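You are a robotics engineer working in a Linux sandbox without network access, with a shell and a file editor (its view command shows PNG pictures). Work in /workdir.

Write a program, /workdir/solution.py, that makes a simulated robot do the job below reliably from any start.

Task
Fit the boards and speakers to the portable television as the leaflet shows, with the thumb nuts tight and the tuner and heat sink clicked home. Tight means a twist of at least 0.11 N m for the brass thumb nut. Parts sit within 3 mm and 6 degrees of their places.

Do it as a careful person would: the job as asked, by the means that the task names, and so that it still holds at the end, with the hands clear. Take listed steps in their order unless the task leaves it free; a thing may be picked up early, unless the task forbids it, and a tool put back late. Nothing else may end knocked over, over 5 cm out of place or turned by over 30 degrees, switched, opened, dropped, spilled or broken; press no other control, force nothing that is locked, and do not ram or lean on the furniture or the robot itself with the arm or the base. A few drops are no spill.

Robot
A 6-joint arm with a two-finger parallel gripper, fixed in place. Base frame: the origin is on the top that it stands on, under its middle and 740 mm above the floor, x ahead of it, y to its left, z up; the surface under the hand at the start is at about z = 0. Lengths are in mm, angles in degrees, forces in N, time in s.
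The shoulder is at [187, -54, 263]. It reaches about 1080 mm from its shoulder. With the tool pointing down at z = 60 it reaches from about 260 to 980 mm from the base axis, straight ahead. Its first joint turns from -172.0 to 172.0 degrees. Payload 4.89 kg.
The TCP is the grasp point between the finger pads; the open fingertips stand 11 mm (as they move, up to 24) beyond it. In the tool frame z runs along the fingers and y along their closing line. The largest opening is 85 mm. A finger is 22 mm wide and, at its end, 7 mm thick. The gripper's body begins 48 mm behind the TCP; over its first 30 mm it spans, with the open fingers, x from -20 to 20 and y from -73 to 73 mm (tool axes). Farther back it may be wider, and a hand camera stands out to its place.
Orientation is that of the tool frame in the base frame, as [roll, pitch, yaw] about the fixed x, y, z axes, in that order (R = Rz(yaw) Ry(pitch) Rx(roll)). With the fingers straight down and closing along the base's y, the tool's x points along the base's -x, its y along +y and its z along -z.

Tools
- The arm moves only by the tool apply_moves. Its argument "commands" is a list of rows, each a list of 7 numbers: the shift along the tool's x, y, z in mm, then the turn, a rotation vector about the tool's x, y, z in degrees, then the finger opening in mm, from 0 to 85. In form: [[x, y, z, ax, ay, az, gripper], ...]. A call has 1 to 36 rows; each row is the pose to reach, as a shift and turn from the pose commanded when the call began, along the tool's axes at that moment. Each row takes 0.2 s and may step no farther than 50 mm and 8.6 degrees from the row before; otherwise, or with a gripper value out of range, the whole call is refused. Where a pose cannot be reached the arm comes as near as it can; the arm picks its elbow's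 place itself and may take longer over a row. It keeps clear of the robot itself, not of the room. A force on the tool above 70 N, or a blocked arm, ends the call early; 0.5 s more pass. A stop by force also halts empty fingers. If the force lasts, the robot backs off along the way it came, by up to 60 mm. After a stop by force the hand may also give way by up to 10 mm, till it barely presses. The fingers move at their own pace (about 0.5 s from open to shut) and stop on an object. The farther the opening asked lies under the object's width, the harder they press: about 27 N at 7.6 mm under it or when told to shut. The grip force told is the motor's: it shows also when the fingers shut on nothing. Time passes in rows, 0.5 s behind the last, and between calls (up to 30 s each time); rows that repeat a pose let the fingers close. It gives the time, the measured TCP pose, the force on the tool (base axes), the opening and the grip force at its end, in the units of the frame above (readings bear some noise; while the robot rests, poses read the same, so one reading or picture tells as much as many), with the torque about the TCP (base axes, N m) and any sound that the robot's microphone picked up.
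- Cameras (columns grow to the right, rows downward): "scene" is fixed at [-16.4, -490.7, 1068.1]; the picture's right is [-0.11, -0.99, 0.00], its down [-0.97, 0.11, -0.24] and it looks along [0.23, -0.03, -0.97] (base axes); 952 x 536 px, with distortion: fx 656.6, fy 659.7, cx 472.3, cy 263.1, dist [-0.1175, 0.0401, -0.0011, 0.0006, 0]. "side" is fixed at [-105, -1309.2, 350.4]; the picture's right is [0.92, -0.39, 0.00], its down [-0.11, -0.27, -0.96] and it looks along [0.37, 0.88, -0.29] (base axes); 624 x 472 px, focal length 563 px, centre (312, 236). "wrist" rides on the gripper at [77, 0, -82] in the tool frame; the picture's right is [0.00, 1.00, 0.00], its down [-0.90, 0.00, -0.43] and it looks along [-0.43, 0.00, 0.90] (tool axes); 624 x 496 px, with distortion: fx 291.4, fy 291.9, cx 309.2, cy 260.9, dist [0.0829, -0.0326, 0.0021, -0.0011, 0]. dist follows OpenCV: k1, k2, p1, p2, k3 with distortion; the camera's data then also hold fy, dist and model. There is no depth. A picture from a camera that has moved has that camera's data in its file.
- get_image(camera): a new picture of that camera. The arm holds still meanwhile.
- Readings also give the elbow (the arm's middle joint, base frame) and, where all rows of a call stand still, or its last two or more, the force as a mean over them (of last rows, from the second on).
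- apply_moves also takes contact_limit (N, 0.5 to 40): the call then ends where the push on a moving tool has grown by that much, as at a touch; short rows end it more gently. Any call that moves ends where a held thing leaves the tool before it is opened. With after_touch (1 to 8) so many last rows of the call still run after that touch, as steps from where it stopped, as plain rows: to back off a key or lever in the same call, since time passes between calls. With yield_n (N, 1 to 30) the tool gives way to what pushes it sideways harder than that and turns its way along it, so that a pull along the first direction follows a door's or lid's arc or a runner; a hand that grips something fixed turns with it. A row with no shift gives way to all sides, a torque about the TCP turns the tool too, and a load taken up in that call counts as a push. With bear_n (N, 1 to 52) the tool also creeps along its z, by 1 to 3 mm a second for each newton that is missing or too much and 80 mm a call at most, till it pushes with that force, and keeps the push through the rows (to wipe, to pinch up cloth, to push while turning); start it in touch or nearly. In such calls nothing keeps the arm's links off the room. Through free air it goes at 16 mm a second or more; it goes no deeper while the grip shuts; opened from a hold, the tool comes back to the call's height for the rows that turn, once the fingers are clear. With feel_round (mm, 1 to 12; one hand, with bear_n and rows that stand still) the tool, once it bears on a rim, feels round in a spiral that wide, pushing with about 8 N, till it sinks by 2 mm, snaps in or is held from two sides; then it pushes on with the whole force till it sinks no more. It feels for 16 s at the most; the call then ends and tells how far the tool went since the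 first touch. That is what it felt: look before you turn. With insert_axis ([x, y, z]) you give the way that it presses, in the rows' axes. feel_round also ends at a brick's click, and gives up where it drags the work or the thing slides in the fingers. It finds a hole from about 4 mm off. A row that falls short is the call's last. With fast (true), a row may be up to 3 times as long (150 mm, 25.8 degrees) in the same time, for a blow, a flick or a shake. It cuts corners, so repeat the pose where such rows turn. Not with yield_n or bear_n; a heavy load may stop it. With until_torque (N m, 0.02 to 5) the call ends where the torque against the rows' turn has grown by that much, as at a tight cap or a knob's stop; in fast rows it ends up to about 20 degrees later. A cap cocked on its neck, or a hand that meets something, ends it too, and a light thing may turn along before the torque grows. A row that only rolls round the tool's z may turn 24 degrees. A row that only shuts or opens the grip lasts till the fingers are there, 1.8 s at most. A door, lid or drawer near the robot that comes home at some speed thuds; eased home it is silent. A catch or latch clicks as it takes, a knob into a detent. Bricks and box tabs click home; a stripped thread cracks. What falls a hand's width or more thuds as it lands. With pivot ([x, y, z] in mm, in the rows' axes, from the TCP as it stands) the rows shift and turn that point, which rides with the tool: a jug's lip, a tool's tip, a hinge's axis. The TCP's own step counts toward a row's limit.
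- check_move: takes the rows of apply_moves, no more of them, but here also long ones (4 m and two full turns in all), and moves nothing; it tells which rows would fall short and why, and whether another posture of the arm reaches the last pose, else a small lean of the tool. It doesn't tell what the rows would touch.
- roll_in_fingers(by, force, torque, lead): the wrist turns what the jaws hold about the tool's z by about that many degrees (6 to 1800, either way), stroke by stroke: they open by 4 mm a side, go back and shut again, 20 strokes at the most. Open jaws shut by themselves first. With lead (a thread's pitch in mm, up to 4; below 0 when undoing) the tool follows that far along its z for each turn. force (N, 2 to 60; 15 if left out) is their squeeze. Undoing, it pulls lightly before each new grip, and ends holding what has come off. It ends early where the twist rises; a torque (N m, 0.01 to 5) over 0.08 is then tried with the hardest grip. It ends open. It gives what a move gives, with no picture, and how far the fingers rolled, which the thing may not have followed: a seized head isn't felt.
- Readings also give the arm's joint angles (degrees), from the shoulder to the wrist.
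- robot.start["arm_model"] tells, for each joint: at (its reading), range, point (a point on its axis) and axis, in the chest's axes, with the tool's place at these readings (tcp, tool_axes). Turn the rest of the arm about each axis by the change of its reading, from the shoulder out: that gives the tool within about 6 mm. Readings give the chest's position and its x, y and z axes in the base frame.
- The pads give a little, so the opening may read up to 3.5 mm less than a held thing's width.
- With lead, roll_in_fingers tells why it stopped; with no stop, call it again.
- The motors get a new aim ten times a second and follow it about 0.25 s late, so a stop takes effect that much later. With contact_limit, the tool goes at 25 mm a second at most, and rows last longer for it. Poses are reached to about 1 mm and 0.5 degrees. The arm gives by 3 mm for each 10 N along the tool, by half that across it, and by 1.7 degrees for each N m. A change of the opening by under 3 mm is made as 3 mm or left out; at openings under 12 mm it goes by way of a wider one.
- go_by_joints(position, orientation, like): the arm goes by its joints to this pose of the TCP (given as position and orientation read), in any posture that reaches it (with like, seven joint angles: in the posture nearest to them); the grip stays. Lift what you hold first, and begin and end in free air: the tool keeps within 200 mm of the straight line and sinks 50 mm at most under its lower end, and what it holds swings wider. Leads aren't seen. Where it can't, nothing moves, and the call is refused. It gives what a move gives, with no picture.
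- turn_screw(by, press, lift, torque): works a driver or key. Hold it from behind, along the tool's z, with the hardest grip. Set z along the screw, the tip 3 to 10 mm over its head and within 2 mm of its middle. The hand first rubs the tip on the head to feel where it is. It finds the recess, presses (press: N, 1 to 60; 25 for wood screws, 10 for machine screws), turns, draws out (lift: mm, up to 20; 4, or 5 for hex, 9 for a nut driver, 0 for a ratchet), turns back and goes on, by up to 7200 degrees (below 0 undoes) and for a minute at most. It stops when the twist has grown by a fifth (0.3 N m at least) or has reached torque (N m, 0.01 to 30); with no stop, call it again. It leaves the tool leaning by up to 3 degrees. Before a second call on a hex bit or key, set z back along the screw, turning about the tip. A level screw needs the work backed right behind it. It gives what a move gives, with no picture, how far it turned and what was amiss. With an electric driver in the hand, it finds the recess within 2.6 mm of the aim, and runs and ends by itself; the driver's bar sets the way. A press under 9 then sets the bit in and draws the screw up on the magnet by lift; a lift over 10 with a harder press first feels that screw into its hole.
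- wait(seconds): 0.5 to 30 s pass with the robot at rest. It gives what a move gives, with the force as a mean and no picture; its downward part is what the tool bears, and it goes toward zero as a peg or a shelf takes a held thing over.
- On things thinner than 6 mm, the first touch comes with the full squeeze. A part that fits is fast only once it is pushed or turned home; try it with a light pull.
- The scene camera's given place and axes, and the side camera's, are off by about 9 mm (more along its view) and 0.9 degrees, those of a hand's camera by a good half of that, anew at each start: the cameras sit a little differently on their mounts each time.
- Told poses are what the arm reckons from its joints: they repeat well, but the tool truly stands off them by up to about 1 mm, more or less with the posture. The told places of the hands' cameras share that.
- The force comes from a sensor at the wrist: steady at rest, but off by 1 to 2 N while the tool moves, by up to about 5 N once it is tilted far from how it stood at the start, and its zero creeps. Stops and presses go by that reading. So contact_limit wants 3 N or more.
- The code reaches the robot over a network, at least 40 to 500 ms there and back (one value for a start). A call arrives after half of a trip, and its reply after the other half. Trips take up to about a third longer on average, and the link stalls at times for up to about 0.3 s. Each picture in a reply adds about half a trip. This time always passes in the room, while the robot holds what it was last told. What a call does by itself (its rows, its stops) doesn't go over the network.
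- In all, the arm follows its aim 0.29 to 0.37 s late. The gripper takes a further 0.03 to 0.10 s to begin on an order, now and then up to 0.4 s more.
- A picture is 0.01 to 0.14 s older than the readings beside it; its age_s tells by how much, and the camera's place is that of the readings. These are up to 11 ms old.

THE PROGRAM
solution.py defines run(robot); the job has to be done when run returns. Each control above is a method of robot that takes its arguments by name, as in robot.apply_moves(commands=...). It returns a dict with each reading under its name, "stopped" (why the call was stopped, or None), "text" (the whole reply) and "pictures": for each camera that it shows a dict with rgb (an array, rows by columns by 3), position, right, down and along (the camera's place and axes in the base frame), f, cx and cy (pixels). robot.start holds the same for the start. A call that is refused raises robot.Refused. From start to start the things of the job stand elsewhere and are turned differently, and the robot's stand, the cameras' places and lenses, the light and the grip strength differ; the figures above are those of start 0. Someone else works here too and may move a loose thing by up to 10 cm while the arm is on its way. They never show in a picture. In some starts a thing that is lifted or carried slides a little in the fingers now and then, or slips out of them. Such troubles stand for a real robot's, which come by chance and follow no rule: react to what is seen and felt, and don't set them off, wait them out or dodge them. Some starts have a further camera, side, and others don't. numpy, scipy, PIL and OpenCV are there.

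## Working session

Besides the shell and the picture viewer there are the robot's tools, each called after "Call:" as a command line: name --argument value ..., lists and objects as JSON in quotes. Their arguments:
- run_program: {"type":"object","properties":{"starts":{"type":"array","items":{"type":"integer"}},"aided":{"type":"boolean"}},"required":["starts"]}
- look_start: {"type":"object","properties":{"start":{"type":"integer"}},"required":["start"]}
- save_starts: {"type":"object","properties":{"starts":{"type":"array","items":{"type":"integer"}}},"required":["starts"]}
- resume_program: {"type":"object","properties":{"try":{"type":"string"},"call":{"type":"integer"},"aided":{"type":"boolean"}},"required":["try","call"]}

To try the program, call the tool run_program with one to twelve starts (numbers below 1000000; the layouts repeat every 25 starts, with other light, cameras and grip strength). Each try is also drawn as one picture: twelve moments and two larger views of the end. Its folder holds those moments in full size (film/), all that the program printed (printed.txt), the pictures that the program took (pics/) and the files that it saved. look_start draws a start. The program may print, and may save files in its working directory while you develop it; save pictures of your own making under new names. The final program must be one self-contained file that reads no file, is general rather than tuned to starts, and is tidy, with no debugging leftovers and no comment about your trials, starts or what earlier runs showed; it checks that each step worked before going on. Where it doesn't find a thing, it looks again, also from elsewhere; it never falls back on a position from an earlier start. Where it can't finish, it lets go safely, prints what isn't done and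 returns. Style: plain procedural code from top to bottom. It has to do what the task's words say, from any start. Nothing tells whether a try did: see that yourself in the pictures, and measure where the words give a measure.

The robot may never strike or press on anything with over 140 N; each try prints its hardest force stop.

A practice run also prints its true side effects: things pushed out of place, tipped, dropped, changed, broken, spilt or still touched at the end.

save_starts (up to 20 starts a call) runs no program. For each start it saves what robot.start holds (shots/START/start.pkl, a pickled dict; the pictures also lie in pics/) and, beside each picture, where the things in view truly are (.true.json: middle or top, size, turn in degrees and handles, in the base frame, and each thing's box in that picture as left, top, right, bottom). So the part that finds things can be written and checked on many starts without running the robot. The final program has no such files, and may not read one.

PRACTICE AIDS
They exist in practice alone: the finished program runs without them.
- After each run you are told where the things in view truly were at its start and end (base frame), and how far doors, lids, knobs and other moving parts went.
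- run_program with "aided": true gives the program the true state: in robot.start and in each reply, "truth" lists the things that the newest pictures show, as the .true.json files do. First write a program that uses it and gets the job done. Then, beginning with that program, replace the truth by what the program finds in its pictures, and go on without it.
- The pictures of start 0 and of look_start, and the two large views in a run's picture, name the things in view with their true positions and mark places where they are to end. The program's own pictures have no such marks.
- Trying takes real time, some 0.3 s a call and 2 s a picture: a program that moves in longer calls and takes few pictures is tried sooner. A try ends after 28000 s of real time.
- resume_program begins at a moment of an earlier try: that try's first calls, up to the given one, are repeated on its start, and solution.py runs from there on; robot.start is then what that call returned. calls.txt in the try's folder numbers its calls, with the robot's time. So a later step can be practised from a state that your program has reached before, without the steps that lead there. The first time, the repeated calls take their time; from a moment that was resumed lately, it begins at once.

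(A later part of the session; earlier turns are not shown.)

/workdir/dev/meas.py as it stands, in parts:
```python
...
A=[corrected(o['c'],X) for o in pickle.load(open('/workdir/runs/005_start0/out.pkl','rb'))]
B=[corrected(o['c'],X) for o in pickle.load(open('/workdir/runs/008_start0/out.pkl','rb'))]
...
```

View /workdir/pics/a.png

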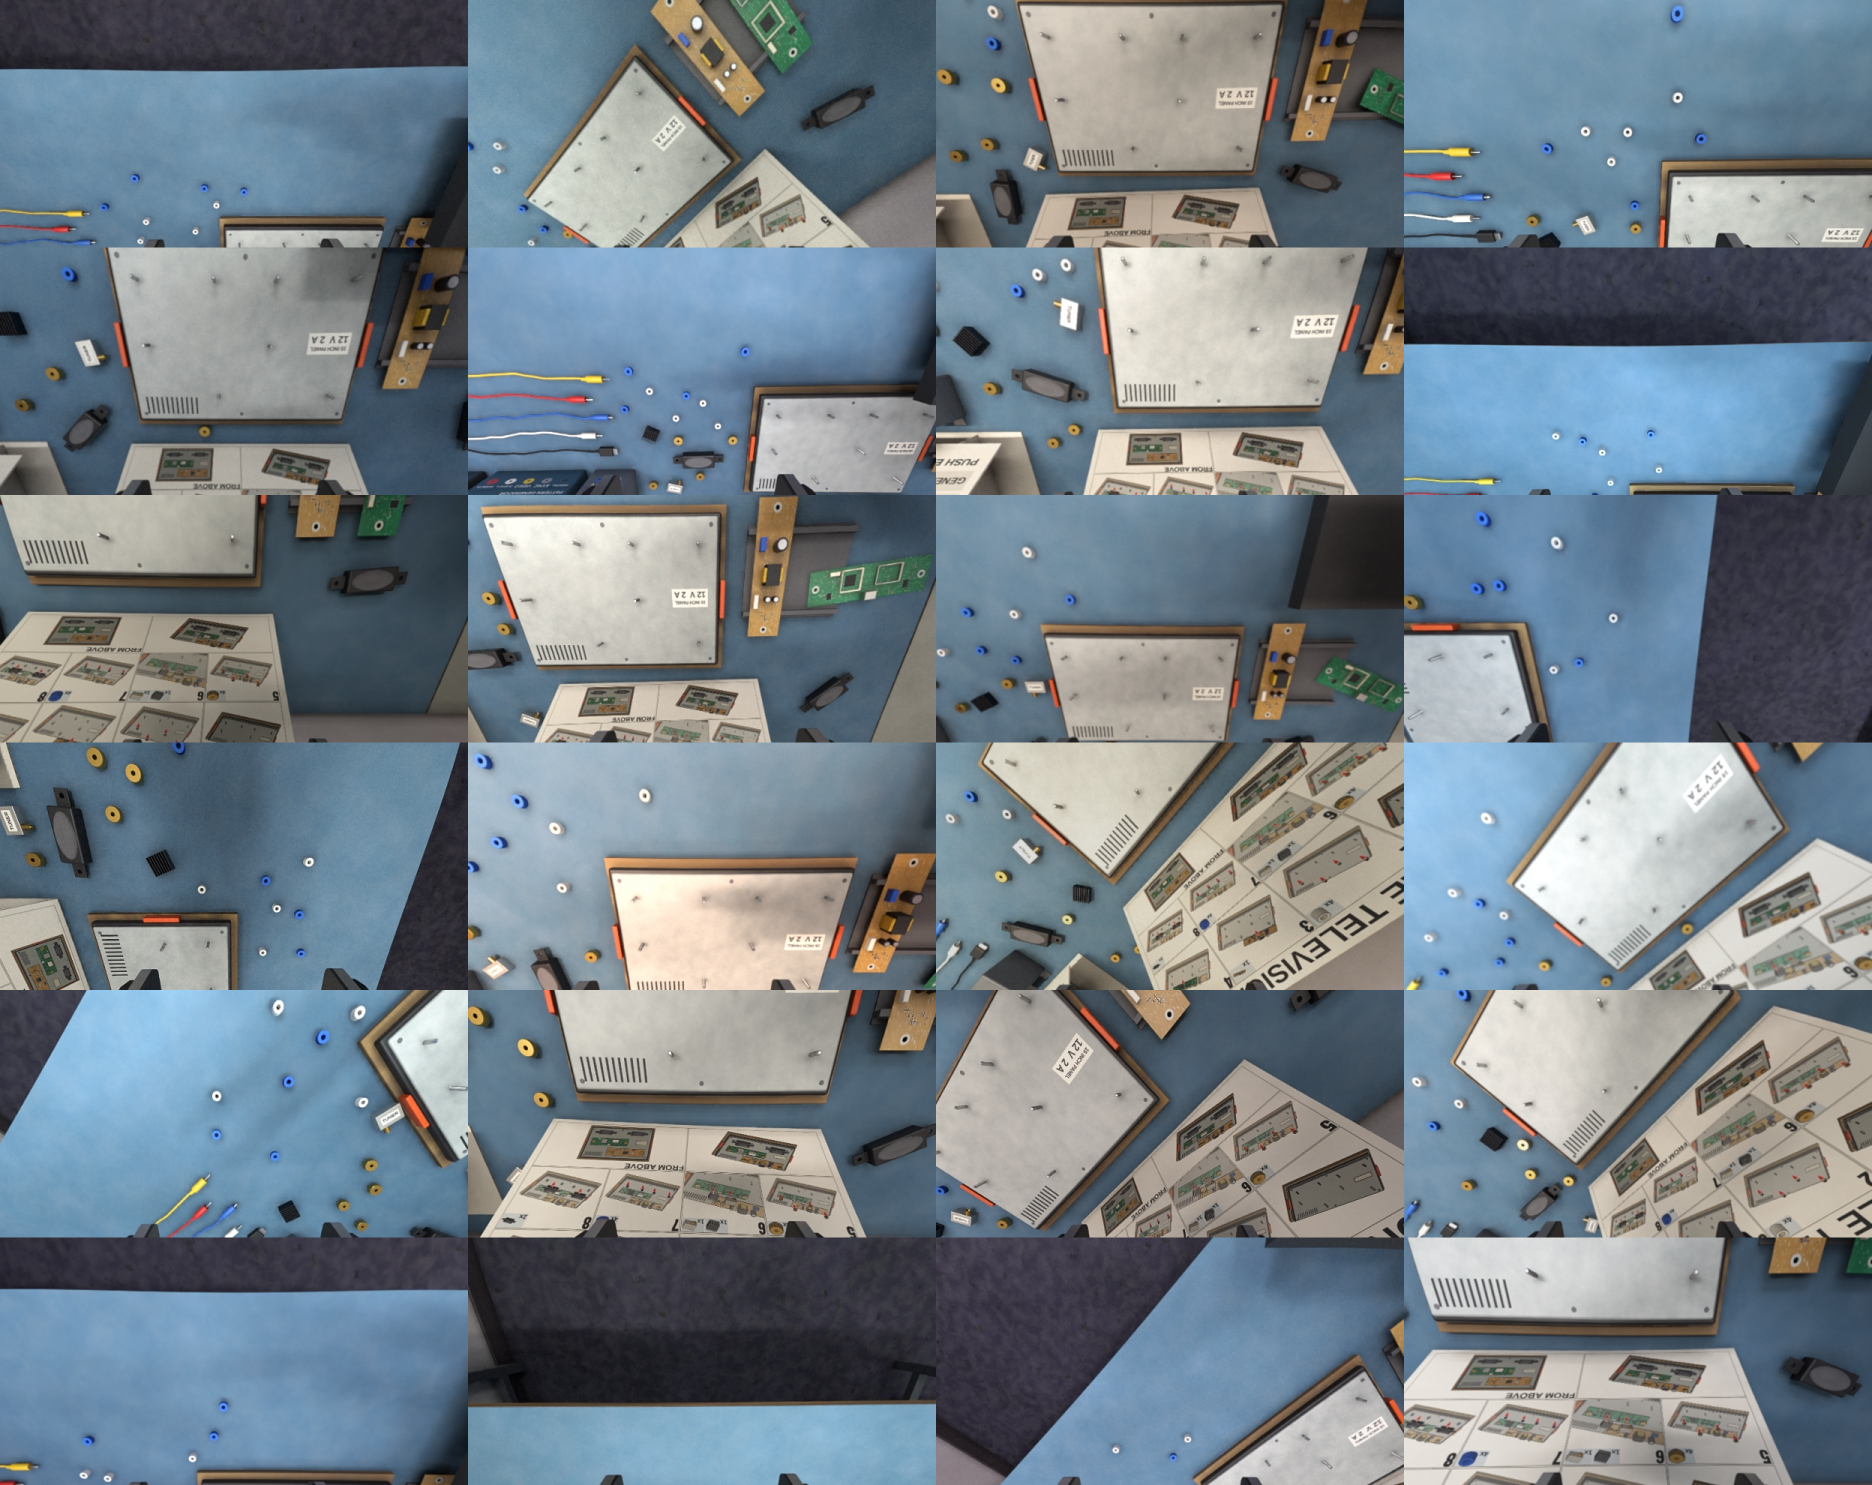

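```bash
cd /workdir; ls; ls dev runs; cat dev/lib0.py; cat dev/kin0.py; cat dev/vis0.py
```

```text
dev
pics
runs
shots
solution.py
start0
dev:
ba.py
ba2.py
cal0.pkl
e1.py
e2.py
e3.py
e4.py
e5.py
kin0.py
lib0.py
meas.py
overlay.py
vis0.py

runs:
003_start21
004_start0
005_start0
006_start0
007_start0
007_start1
008_start0
import numpy as np, cv2, pickle, time
from scipy.spatial.transform import Rotation as Rot

class S: pass
def note(r):
    S.r=r; S.p=np.array(r['position'],float); S.R=Rot.from_euler('xyz',r['orientation'],degrees=True).as_matrix()
    return r
def down(yaw, pitch=0):
    # yaw: heading of the direction the camera looks to
    return Rot.from_euler('z',yaw,degrees=True).as_matrix()@Rot.from_euler('y',-pitch,degrees=True).as_matrix()@np.diag([-1.,1,-1])
def rows_to(p,R,g,step=45,turn=8):
    d=S.R.T@(np.array(p,float)-S.p); rv=Rot.from_matrix(S.R.T@R).as_rotvec(degrees=True)
    n=int(max(1,np.ceil(np.linalg.norm(d)/step),np.ceil(np.linalg.norm(rv)/turn)))
    return [[*map(float,d*k/n),*map(float,rv*k/n),float(g)] for k in range(1,n+1)]
def go(robot,p,R,g=85,step=45,**kw):
    rows=rows_to(p,R,g,step)
    r=note(robot.apply_moves(commands=rows+[rows[-1]],**kw))
    return r
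def cam_pose(c,R):
    return np.array(c,float)-R@np.array([77,0,-82.])
Z=np.array([0,0,1.])
def ik(p,R,side=1):
    z=R[:,2];W=p-242*z-[60,0,263];r=np.hypot(W[0],W[1])
    if r<128:return None
    j1=np.arctan2(W[1],W[0])-np.arcsin(127/r)
    a=np.array([np.cos(j1),np.sin(j1),0]);l=np.cross(Z,a)
    j6=side*np.arccos(np.clip(z@l,-1,1));m=(z-np.cos(j6)*l)/np.sin(j6)
    ph=np.arctan2(-m@a,-m[2]);n=-np.cos(ph)*a+np.sin(ph)*Z
    w=W+100*n;u,v=w@a,w[2];c=(u*u+v*v-425**2-392**2)/(2*425*392)
    if abs(c)>1:return None
    j4=np.arccos(c);j2=np.arctan2(u,v)-np.arctan2(392*np.sin(j4),425+392*c)
    j7=np.arctan2(np.cross(n,R[:,0])@z,n@R[:,0])
    q=np.degrees([j1,j2,0,j4,j2+j4-ph,j6,j7]);q[4]=(q[4]+76)%360-76;q[0]=(q[0]+180)%360-180
    return q
def row(p,R,g=85):
    return [*map(float,S.R.T@(np.array(p,float)-S.p)),*map(float,Rot.from_matrix(S.R.T@R).as_rotvec(degrees=True)),g]
import numpy as np, cv2, pickle
def K(c): return np.array([[c['f'],0,c['cx']],[0,c.get('fy',c['f']),c['cy']],[0,0,1.]])
def project(c,P):
    P=np.asarray(P,float); q=(P-c['position'])@np.array([c['right'],c['down'],c['along']]).T
    x,y=q[...,0]/q[...,2],q[...,1]/q[...,2]
    k1,k2,p1,p2,k3=c.get('dist',np.zeros(5)); r=x*x+y*y; s=1+k1*r+k2*r*r+k3*r**3
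    u=x*s+2*p1*x*y+p2*(r+2*x*x); v=y*s+p1*(r+2*y*y)+2*p2*x*y
    bad=(q[...,2]<=0)|(r>2.6)
    return np.stack([np.where(bad,-99,u*c['f']+c['cx']),np.where(bad,-99,v*c.get('fy',c['f'])+c['cy'])],-1)
def rect(c,o,ex,ey,w,h,res):
    g=np.stack(np.meshgrid(np.arange(0,w,res),np.arange(0,h,res)),-1)
    P=np.array(o,float)+g[...,:1]*np.array(ex)+g[...,1:]*np.array(ey)
    uv=project(c,P).astype(np.float32)
    return cv2.remap(c['rgb'],uv[...,0],uv[...,1],cv2.INTER_CUBIC)
```

```bash
cd /workdir; cat dev/ba.py; cat dev/meas.py; cat dev/overlay.py; cat shots/0/pics/000_scene.true.json | head -c 2500; ls shots/0 shots/0/pics
```

```text
import sys; sys.path.insert(0,'/workdir/dev')
from vis0 import *
from scipy.spatial.transform import Rotation as Rot
from scipy.optimize import least_squares
out=pickle.load(open('/workdir/runs/005_start0/out.pkl','rb'))
def corrected(c,x):
    A=np.array([c['right'],c['down'],c['along']]).T
    U,_,V=np.linalg.svd(A);A=U@V
    B=A@Rot.from_rotvec(x[3:6],degrees=True).as_matrix()
    d=dict(c);d['position']=c['position']+A@x[:3];d['right'],d['down'],d['along']=B.T
    if len(x)>6:
        d['f']=c['f']+x[6];d['fy']=c['fy']+x[6]+x[9];d['cx']=c['cx']+x[7];d['cy']=c['cy']+x[8];d['dist']=c['dist']+np.r_[x[10:12]/100,0,0,0]
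    return d
px=[(88,95),(409,92),(730,90),(90,503),(411,501),(731,499)]
P=np.array([[420-v/2-5,-230-u/2,28] for u,v in px])
def dot(c,p,w):
    res=.2;h=w+6
    im=rect(c,p+[-h,-h,0],[1,0,0],[0,1,0],2*h+.01,2*h+.01,res).astype(np.float32).mean(2)
    if im.min()<1: return None
    yy,xx=np.mgrid[-23:24,-23:24]*res;r=np.hypot(xx,yy)
    t=np.clip((r-3)/.8+.5,0,1).astype(np.float32);m=(r<4.6).astype(np.float32)
    s=cv2.matchTemplate(im,t,cv2.TM_CCOEFF_NORMED,mask=m);s=np.nan_to_num(s)
    j,i=np.unravel_index(s.argmax(),s.shape)
    if s[j,i]<.85 or not(0<i<s.shape[1]-1 and 0<j<s.shape[0]-1):return None
    di=(s[j,i-1]-s[j,i+1])/2/(s[j,i-1]-2*s[j,i]+s[j,i+1]);dj=(s[j-1,i]-s[j+1,i])/2/(s[j-1,i]-2*s[j,i]+s[j+1,i])
    return project(c,p+[-h+(i+di+23)*res,-h+(j+dj+23)*res,0])
def solve(n,mode='cam'):
    global P
    x=np.zeros(n)
    for w in (9,3):
        obs=[]
        cs=[]
        for k,o in enumerate(out[:22]):
            c=dict(o['c'])
            if mode=='tcp':
                R=Rot.from_euler('xyz',o['r']['orientation'],degrees=True).as_matrix();c['position']=o['r']['position']+R@[77,0,-82]
            cs.append(c)
            for i,p in enumerate(P):
                u=dot(corrected(c,x),p,w)
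                if u is not None: obs.append((k,i,u))
        def f(z):
            Q=z[n:].reshape(-1,3);cc=[corrected(c,z[:n]) for c in cs]
            return np.concatenate([project(cc[k],Q[i])-u for k,i,u in obs])
        r=least_squares(f,np.r_[x,P.ravel()],loss='soft_l1',f_scale=.3)
        x=r.x[:n];P=r.x[n:].reshape(-1,3)
    print(mode,len(obs),'rms',np.sqrt(np.mean(r.fun**2)),np.median(abs(r.fun)),np.round(x,2));print(np.round(P,2))
    return x,obs,r.fun.reshape(-1,2)
if __name__=='__main__':
    solve(6,'tcp')
    solve(12)
    x,obs,e=solve(6)
    for k in range(22):print(k,np.round([e[j] for j,o in enumerate(obs) if o[0]==k],2).tolist())
    pickle.dump((x,P),open('/workdir/dev/cal0.pkl','wb'))
import sys; sys.path.insert(0,'/workdir/dev')
from ba import *
np.set_printoptions(suppress=True,linewidth=200,precision=2)
X,DOTS=pickle.load(open('/workdir/dev/cal0.pkl','rb'))
A=[corrected(o['c'],X) for o in pickle.load(open('/workdir/runs/005_start0/out.pkl','rb'))]
B=[corrected(o['c'],X) for o in pickle.load(open('/workdir/runs/008_start0/out.pkl','rb'))]
def ortho(c,cen,ex,w,h,res,grid=10,gain=1):
    ex=np.array(ex,float);ey=np.cross([0,0,1],ex)
    im=rect(c,np.array(cen)-ex*w/2+ey*h/2,ex,-ey,w,h,res)[:,:,::-1]
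    im=np.ascontiguousarray(np.clip(im*float(gain),0,255).astype(np.uint8))
    for x in range(-int(w/2//grid)*grid,int(w/2)+1,grid):
        for y in range(-int(h/2//grid)*grid,int(h/2)+1,grid):
            cv2.circle(im,(int(round((x+w/2)/res)),int(round((h/2-y)/res))),2 if x*y==0 else 1,(0,0,255) if x*y else (255,0,255),-1)
    return im
def sweep(cs,cen,half,zs,res=.3):
    sc=[]
    for z in zs:
        ims=[rect(c,[cen[0]-half,cen[1]-half,z],[1,0,0],[0,1,0],2*half,2*half,res).astype(float).mean(2) for c in cs]
        ims=[(i-i.mean())/(i.std()+1e-6) for i in ims]
        sc.append(np.mean([np.mean(a*b) for k,a in enumerate(ims) for b in ims[:k]]))
    return zs[int(np.argmax(sc))],round(max(sc),2)
def ray(c,u,v):
    x,y=cv2.undistortPoints(np.array([[[u,v]]],float),K(c),np.array(c.get('dist',np.zeros(5))))[0,0]
    r=c['right']*x+c['down']*y+c['along'];return r/np.linalg.norm(r)
def tri(obs):
    M=np.zeros((3,3));b=np.zeros(3)
    for c,u,v in obs:
        r=ray(c,u,v);m=np.eye(3)-np.outer(r,r);M+=m;b+=m@c['position']
    return np.linalg.solve(M,b)
def onz(c,u,v,z=0):
    r=ray(c,u,v);return c['position']+r*(z-c['position'][2])/r[2]
import sys; sys.path.insert(0,'/workdir/dev')
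from meas import *
import json,glob
def tvpose(i):
    th=[t for f in glob.glob(f'/workdir/shots/{i}/pics/*.true.json') for t in json.load(open(f))['things'] if 'brown' in t['name']][0]
    c,yaw=np.array(th['centre'][:2]),th['yaw']
    if i==21: c,yaw=np.array([282.,-130]),0
    R=Rot.from_euler('z',yaw,degrees=True).as_matrix()
    return np.r_[c,0]+R@[36,-260,0],R@Rot.from_euler('z',-90,degrees=True).as_matrix()
def box(lo,hi):
    c=np.array([[x,y,z] for x in (lo[0],hi[0]) for y in (lo[1],hi[1]) for z in (lo[2],hi[2])],float)
    return [(c[a],c[b]) for a in range(8) for b in range(a) if bin(a^b).count('1')==1]
def poly(*p): p=np.array(p,float);return [(p[k],p[k-1]) for k in range(len(p))]
def draw(im,c,segs,col):
    for a,b in segs:
        u=project(c,np.linspace(a,b,20))
        for k in range(19):
            if u[k,0]!=-99 and u[k+1,0]!=-99: cv2.line(im,tuple(np.round(u[k]).astype(int)),tuple(np.round(u[k+1]).astype(int)),col,1)
station=poly((-188,148,0),(232,148,0),(232,296,264),(-188,296,264))+poly((365,170,59),(365,310,322),(785,310,322),(785,170,59))+box((-170,-112,12),(170,112,34))+box((450,55,0),(540,135,85))+box((-388,-98,0),(-217,30,16))
plate=box((-125,-228,75),(158,120,100.5))
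if __name__=='__main__':
    ims=[]
    for i in map(int,sys.argv[1:]):
        c=pickle.load(open(f'/workdir/shots/{i}/start.pkl','rb'))['pictures']['scene'];im=np.ascontiguousarray(c['rgb'][:,:,::-1])
        o,R=tvpose(i)
        draw(im,c,[(o+R@a,o+R@b) for a,b in station],(0,0,255));draw(im,c,plate,(0,255,0));ims.append(im)
    cv2.imwrite('/workdir/pics/a.png',np.vstack([np.hstack(ims[k:k+2]) for k in range(0,len(ims),2)]))
{"time_s": 0.0, "things": [{"name": "white spacer", "centre": [198.0, -813.0, 6.0], "size": [13.0, 13.0, 12.0], "yaw": -177.0, "tilt": 0, "foot_top_z": [0.0, 12.0], "box": [644, 274, 654, 283]}, {"name": "blue bush", "centre": [41.0, -798.0, 5.0], "size": [15.0, 15.0, 10.0], "yaw": 176.0, "tilt": 0, "foot_top_z": [0.0, 10.0], "box": [649, 370, 660, 379]}, {"name": "white spacer", "centre": [145.0, -792.0, 6.0], "size": [13.0, 13.0, 12.0], "yaw": -52.0, "tilt": 0, "foot_top_z": [0.0, 12.0], "box": [636, 307, 646, 315]}, {"name": "blue bush", "centre": [64.0, -655.0, 5.0], "size": [15.0, 15.0, 10.0], "yaw": -121.0, "tilt": 0, "foot_top_z": [0.0, 10.0], "box": [561, 364, 571, 375]}, {"name": "white spacer", "centre": [173.0, -682.0, 6.0], "size": [13.0, 13.0, 12.0], "yaw": -92.0, "tilt": 0, "foot_top_z": [0.0, 12.0], "box": [569, 297, 578, 306]}, {"name": "blue bush", "centre": [73.0, -570.0, 5.0], "size": [15.0, 15.0, 10.0], "yaw": 80.0, "tilt": 0, "foot_top_z": [0.0, 10.0], "box": [509, 365, 518, 371]}, {"name": "white spacer", "centre": [104.0, -631.0, 6.0], "size": [13.0, 13.0, 12.0], "yaw": -170.0, "tilt": 0, "foot_top_z": [0.0, 12.0], "box": [544, 342, 553, 351]}, {"name": "blue bush", "centre": [108.0, -876.0, 5.0], "size": [15.0, 15.0, 10.0], "yaw": -144.0, "tilt": 0, "foot_top_z": [0.0, 10.0], "box": [689, 323, 699, 333]}, {"name": "slim speaker",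 "centre": [411.0, -191.0, 12.0], "size": [118.0, 34.0, 24.0], "yaw": 164.0, "tilt": 0, "foot_top_z": [0.0, 24.0], "box": [257, 161, 288, 227]}, {"name": "slim speaker", "centre": [316.0, -737.0, 12.0], "size": [118.0, 34.0, 24.0], "yaw": 166.0, "tilt": 0, "foot_top_z": [0.0, 24.0], "box": [582, 183, 607, 249]}, {"name": "brown supply board", "centre": [232.0, -180.0, 28.0], "size": [200.0, 56.0, 25.0], "yaw": 0.0, "tilt": 0, "foot_top_z": [16.0, 41.0], "box": [250, 235, 287, 354]}, {"name": "green signal board", "centre": [232.0, -90.0, 23.0], "size": [200.0, 56.0, 15.0], "yaw": 0.0, "tilt": 0, "foot_top_z": [16.0, 31.0], "box": [195, 241, 232, 342]}, {"name": "brass thumb nut", "centre": [324.0, -799.0, 7.0], "size": [20.0, 20.0, 14.0], "yaw": -24.0, "tilt": 0, "foot_top_z": [0.0, 14.0], "box": [622, 201, 635, 214]}, {"name": "brass thumb nut", "centre": [280.0, -801.0, 7.0], "size": [20.0, 20.0, 14.0], "yaw": -101.0, "tilt": 0, "foot_top_z": [0.0, 14.0], "box": [627, 226, 640, 239]}, {"name": "brass thumb nut", "centre": [239.0, -671.0, 7.0], "size": [20.0, 20.0, 14.0], "yaw": -133.0, "tilt": 0, "foot_topshots/0:
pics
start.pkl

shots/0/pics:
000_scene.json
000_scene.png
000_scene.true.json
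000_side.json
000_side.png
000_side.true.json
000_wrist.json
000_wrist.png
000_wrist.true.json
```

View /workdir/start0/pics/000_scene.png

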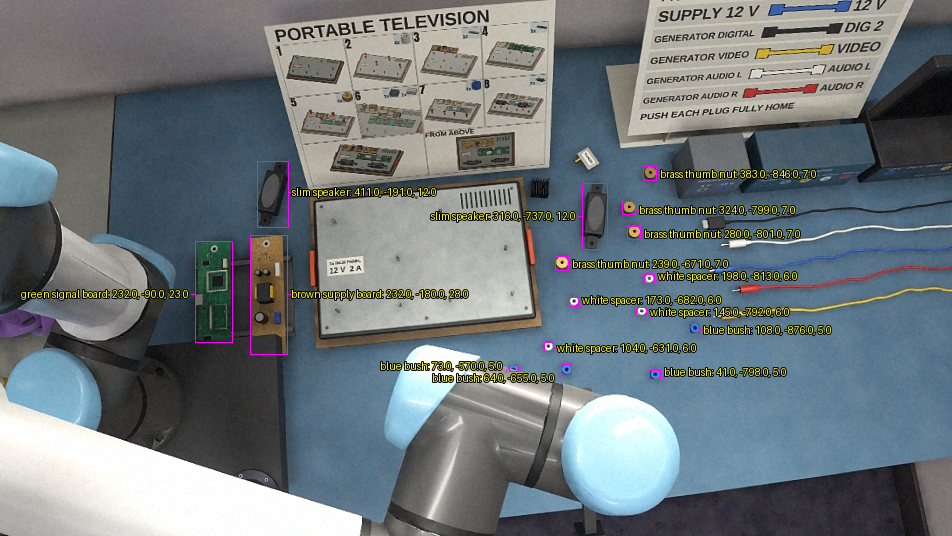

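```bash
cd /workdir; ls pics runs/004_start0 runs/005_start0/pics | head -80; python3 -c "
import sys; sys.path.insert(0,'dev')
from meas import *
ims=[B[k]['rgb'][:,:,::-1] for k in (23,24,25,26,27,28)]
cv2.imwrite('pics/a.png',np.vstack([np.hstack(ims[:3]),np.hstack(ims[3:])]))
ims=[A[k]['rgb'][:,:,::-1] for k in (0,9,22,24,26,28)]
cv2.imwrite('pics/b.png',np.vstack([np.hstack(ims[:3]),np.hstack(ims[3:])]))
for k in range(23,29): print(B[k]['position'],B[k]['along'])
for k in (0,9,22,24,26,28): print(A[k]['position'],A[k]['along'])
"
```

```text
pics:
a.png
b.png
c.png
m0.png
m1.png
m2.png
m3.png

runs/004_start0:
calls.txt
film
film.png
out.pkl
pics
printed.txt
solution.py

runs/005_start0/pics:
000_scene.json
000_scene.png
000_side.json
000_side.png
000_wrist.json
000_wrist.png
002_wrist.json
002_wrist.png
004_wrist.json
004_wrist.png
007_wrist.json
007_wrist.png
009_wrist.json
009_wrist.png
012_wrist.json
012_wrist.png
014_wrist.json
014_wrist.png
016_wrist.json
016_wrist.png
019_wrist.json
019_wrist.png
021_wrist.json
021_wrist.png
024_wrist.json
024_wrist.png
026_wrist.json
026_wrist.png
028_wrist.json
028_wrist.png
031_wrist.json
031_wrist.png
033_wrist.json
033_wrist.png
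036_wrist.json
036_wrist.png
038_wrist.json
038_wrist.png
040_wrist.json
040_wrist.png
043_wrist.json
043_wrist.png
045_wrist.json
045_wrist.png
047_wrist.json
047_wrist.png
050_wrist.json
050_wrist.png
052_wrist.json
052_wrist.png
054_wrist.json
054_wrist.png
057_wrist.json
057_wrist.png
059_wrist.json
059_wrist.png
062_wrist.json
062_wrist.png
064_wrist.json
064_wrist.png
067_wrist.json
[ 250.7  -305.96  486.3 ] [ 0.43 -0.   -0.9 ]
[ 187.12 -305.23  521.85] [ 0.58 -0.01 -0.82]
[ 185.03 -555.43  520.85] [ 0.58 -0.   -0.82]
[ 186.3  -755.54  521.42] [ 0.58 -0.   -0.81]
[ 195.96 -655.62  521.64] [-0.   -0.58 -0.81]
[  72.97 -629.47  353.55] [ 0.5  -0.51 -0.7 ]
[ 213.09 -440.34  331.6 ] [ 0.43 -0.   -0.9 ]
[ 382.61 -334.46  194.71] [-0.43  0.   -0.9 ]
[ 306.54 -654.91  159.49] [ 0.43 -0.01 -0.9 ]
[ 356.29 -739.95  161.3 ] [ 0.43 -0.   -0.9 ]
[ 262.12 -742.56  166.01] [ 0.43 -0.   -0.9 ]
[ 255.46 -685.1   156.11] [-0.   -0.43 -0.9 ]
```

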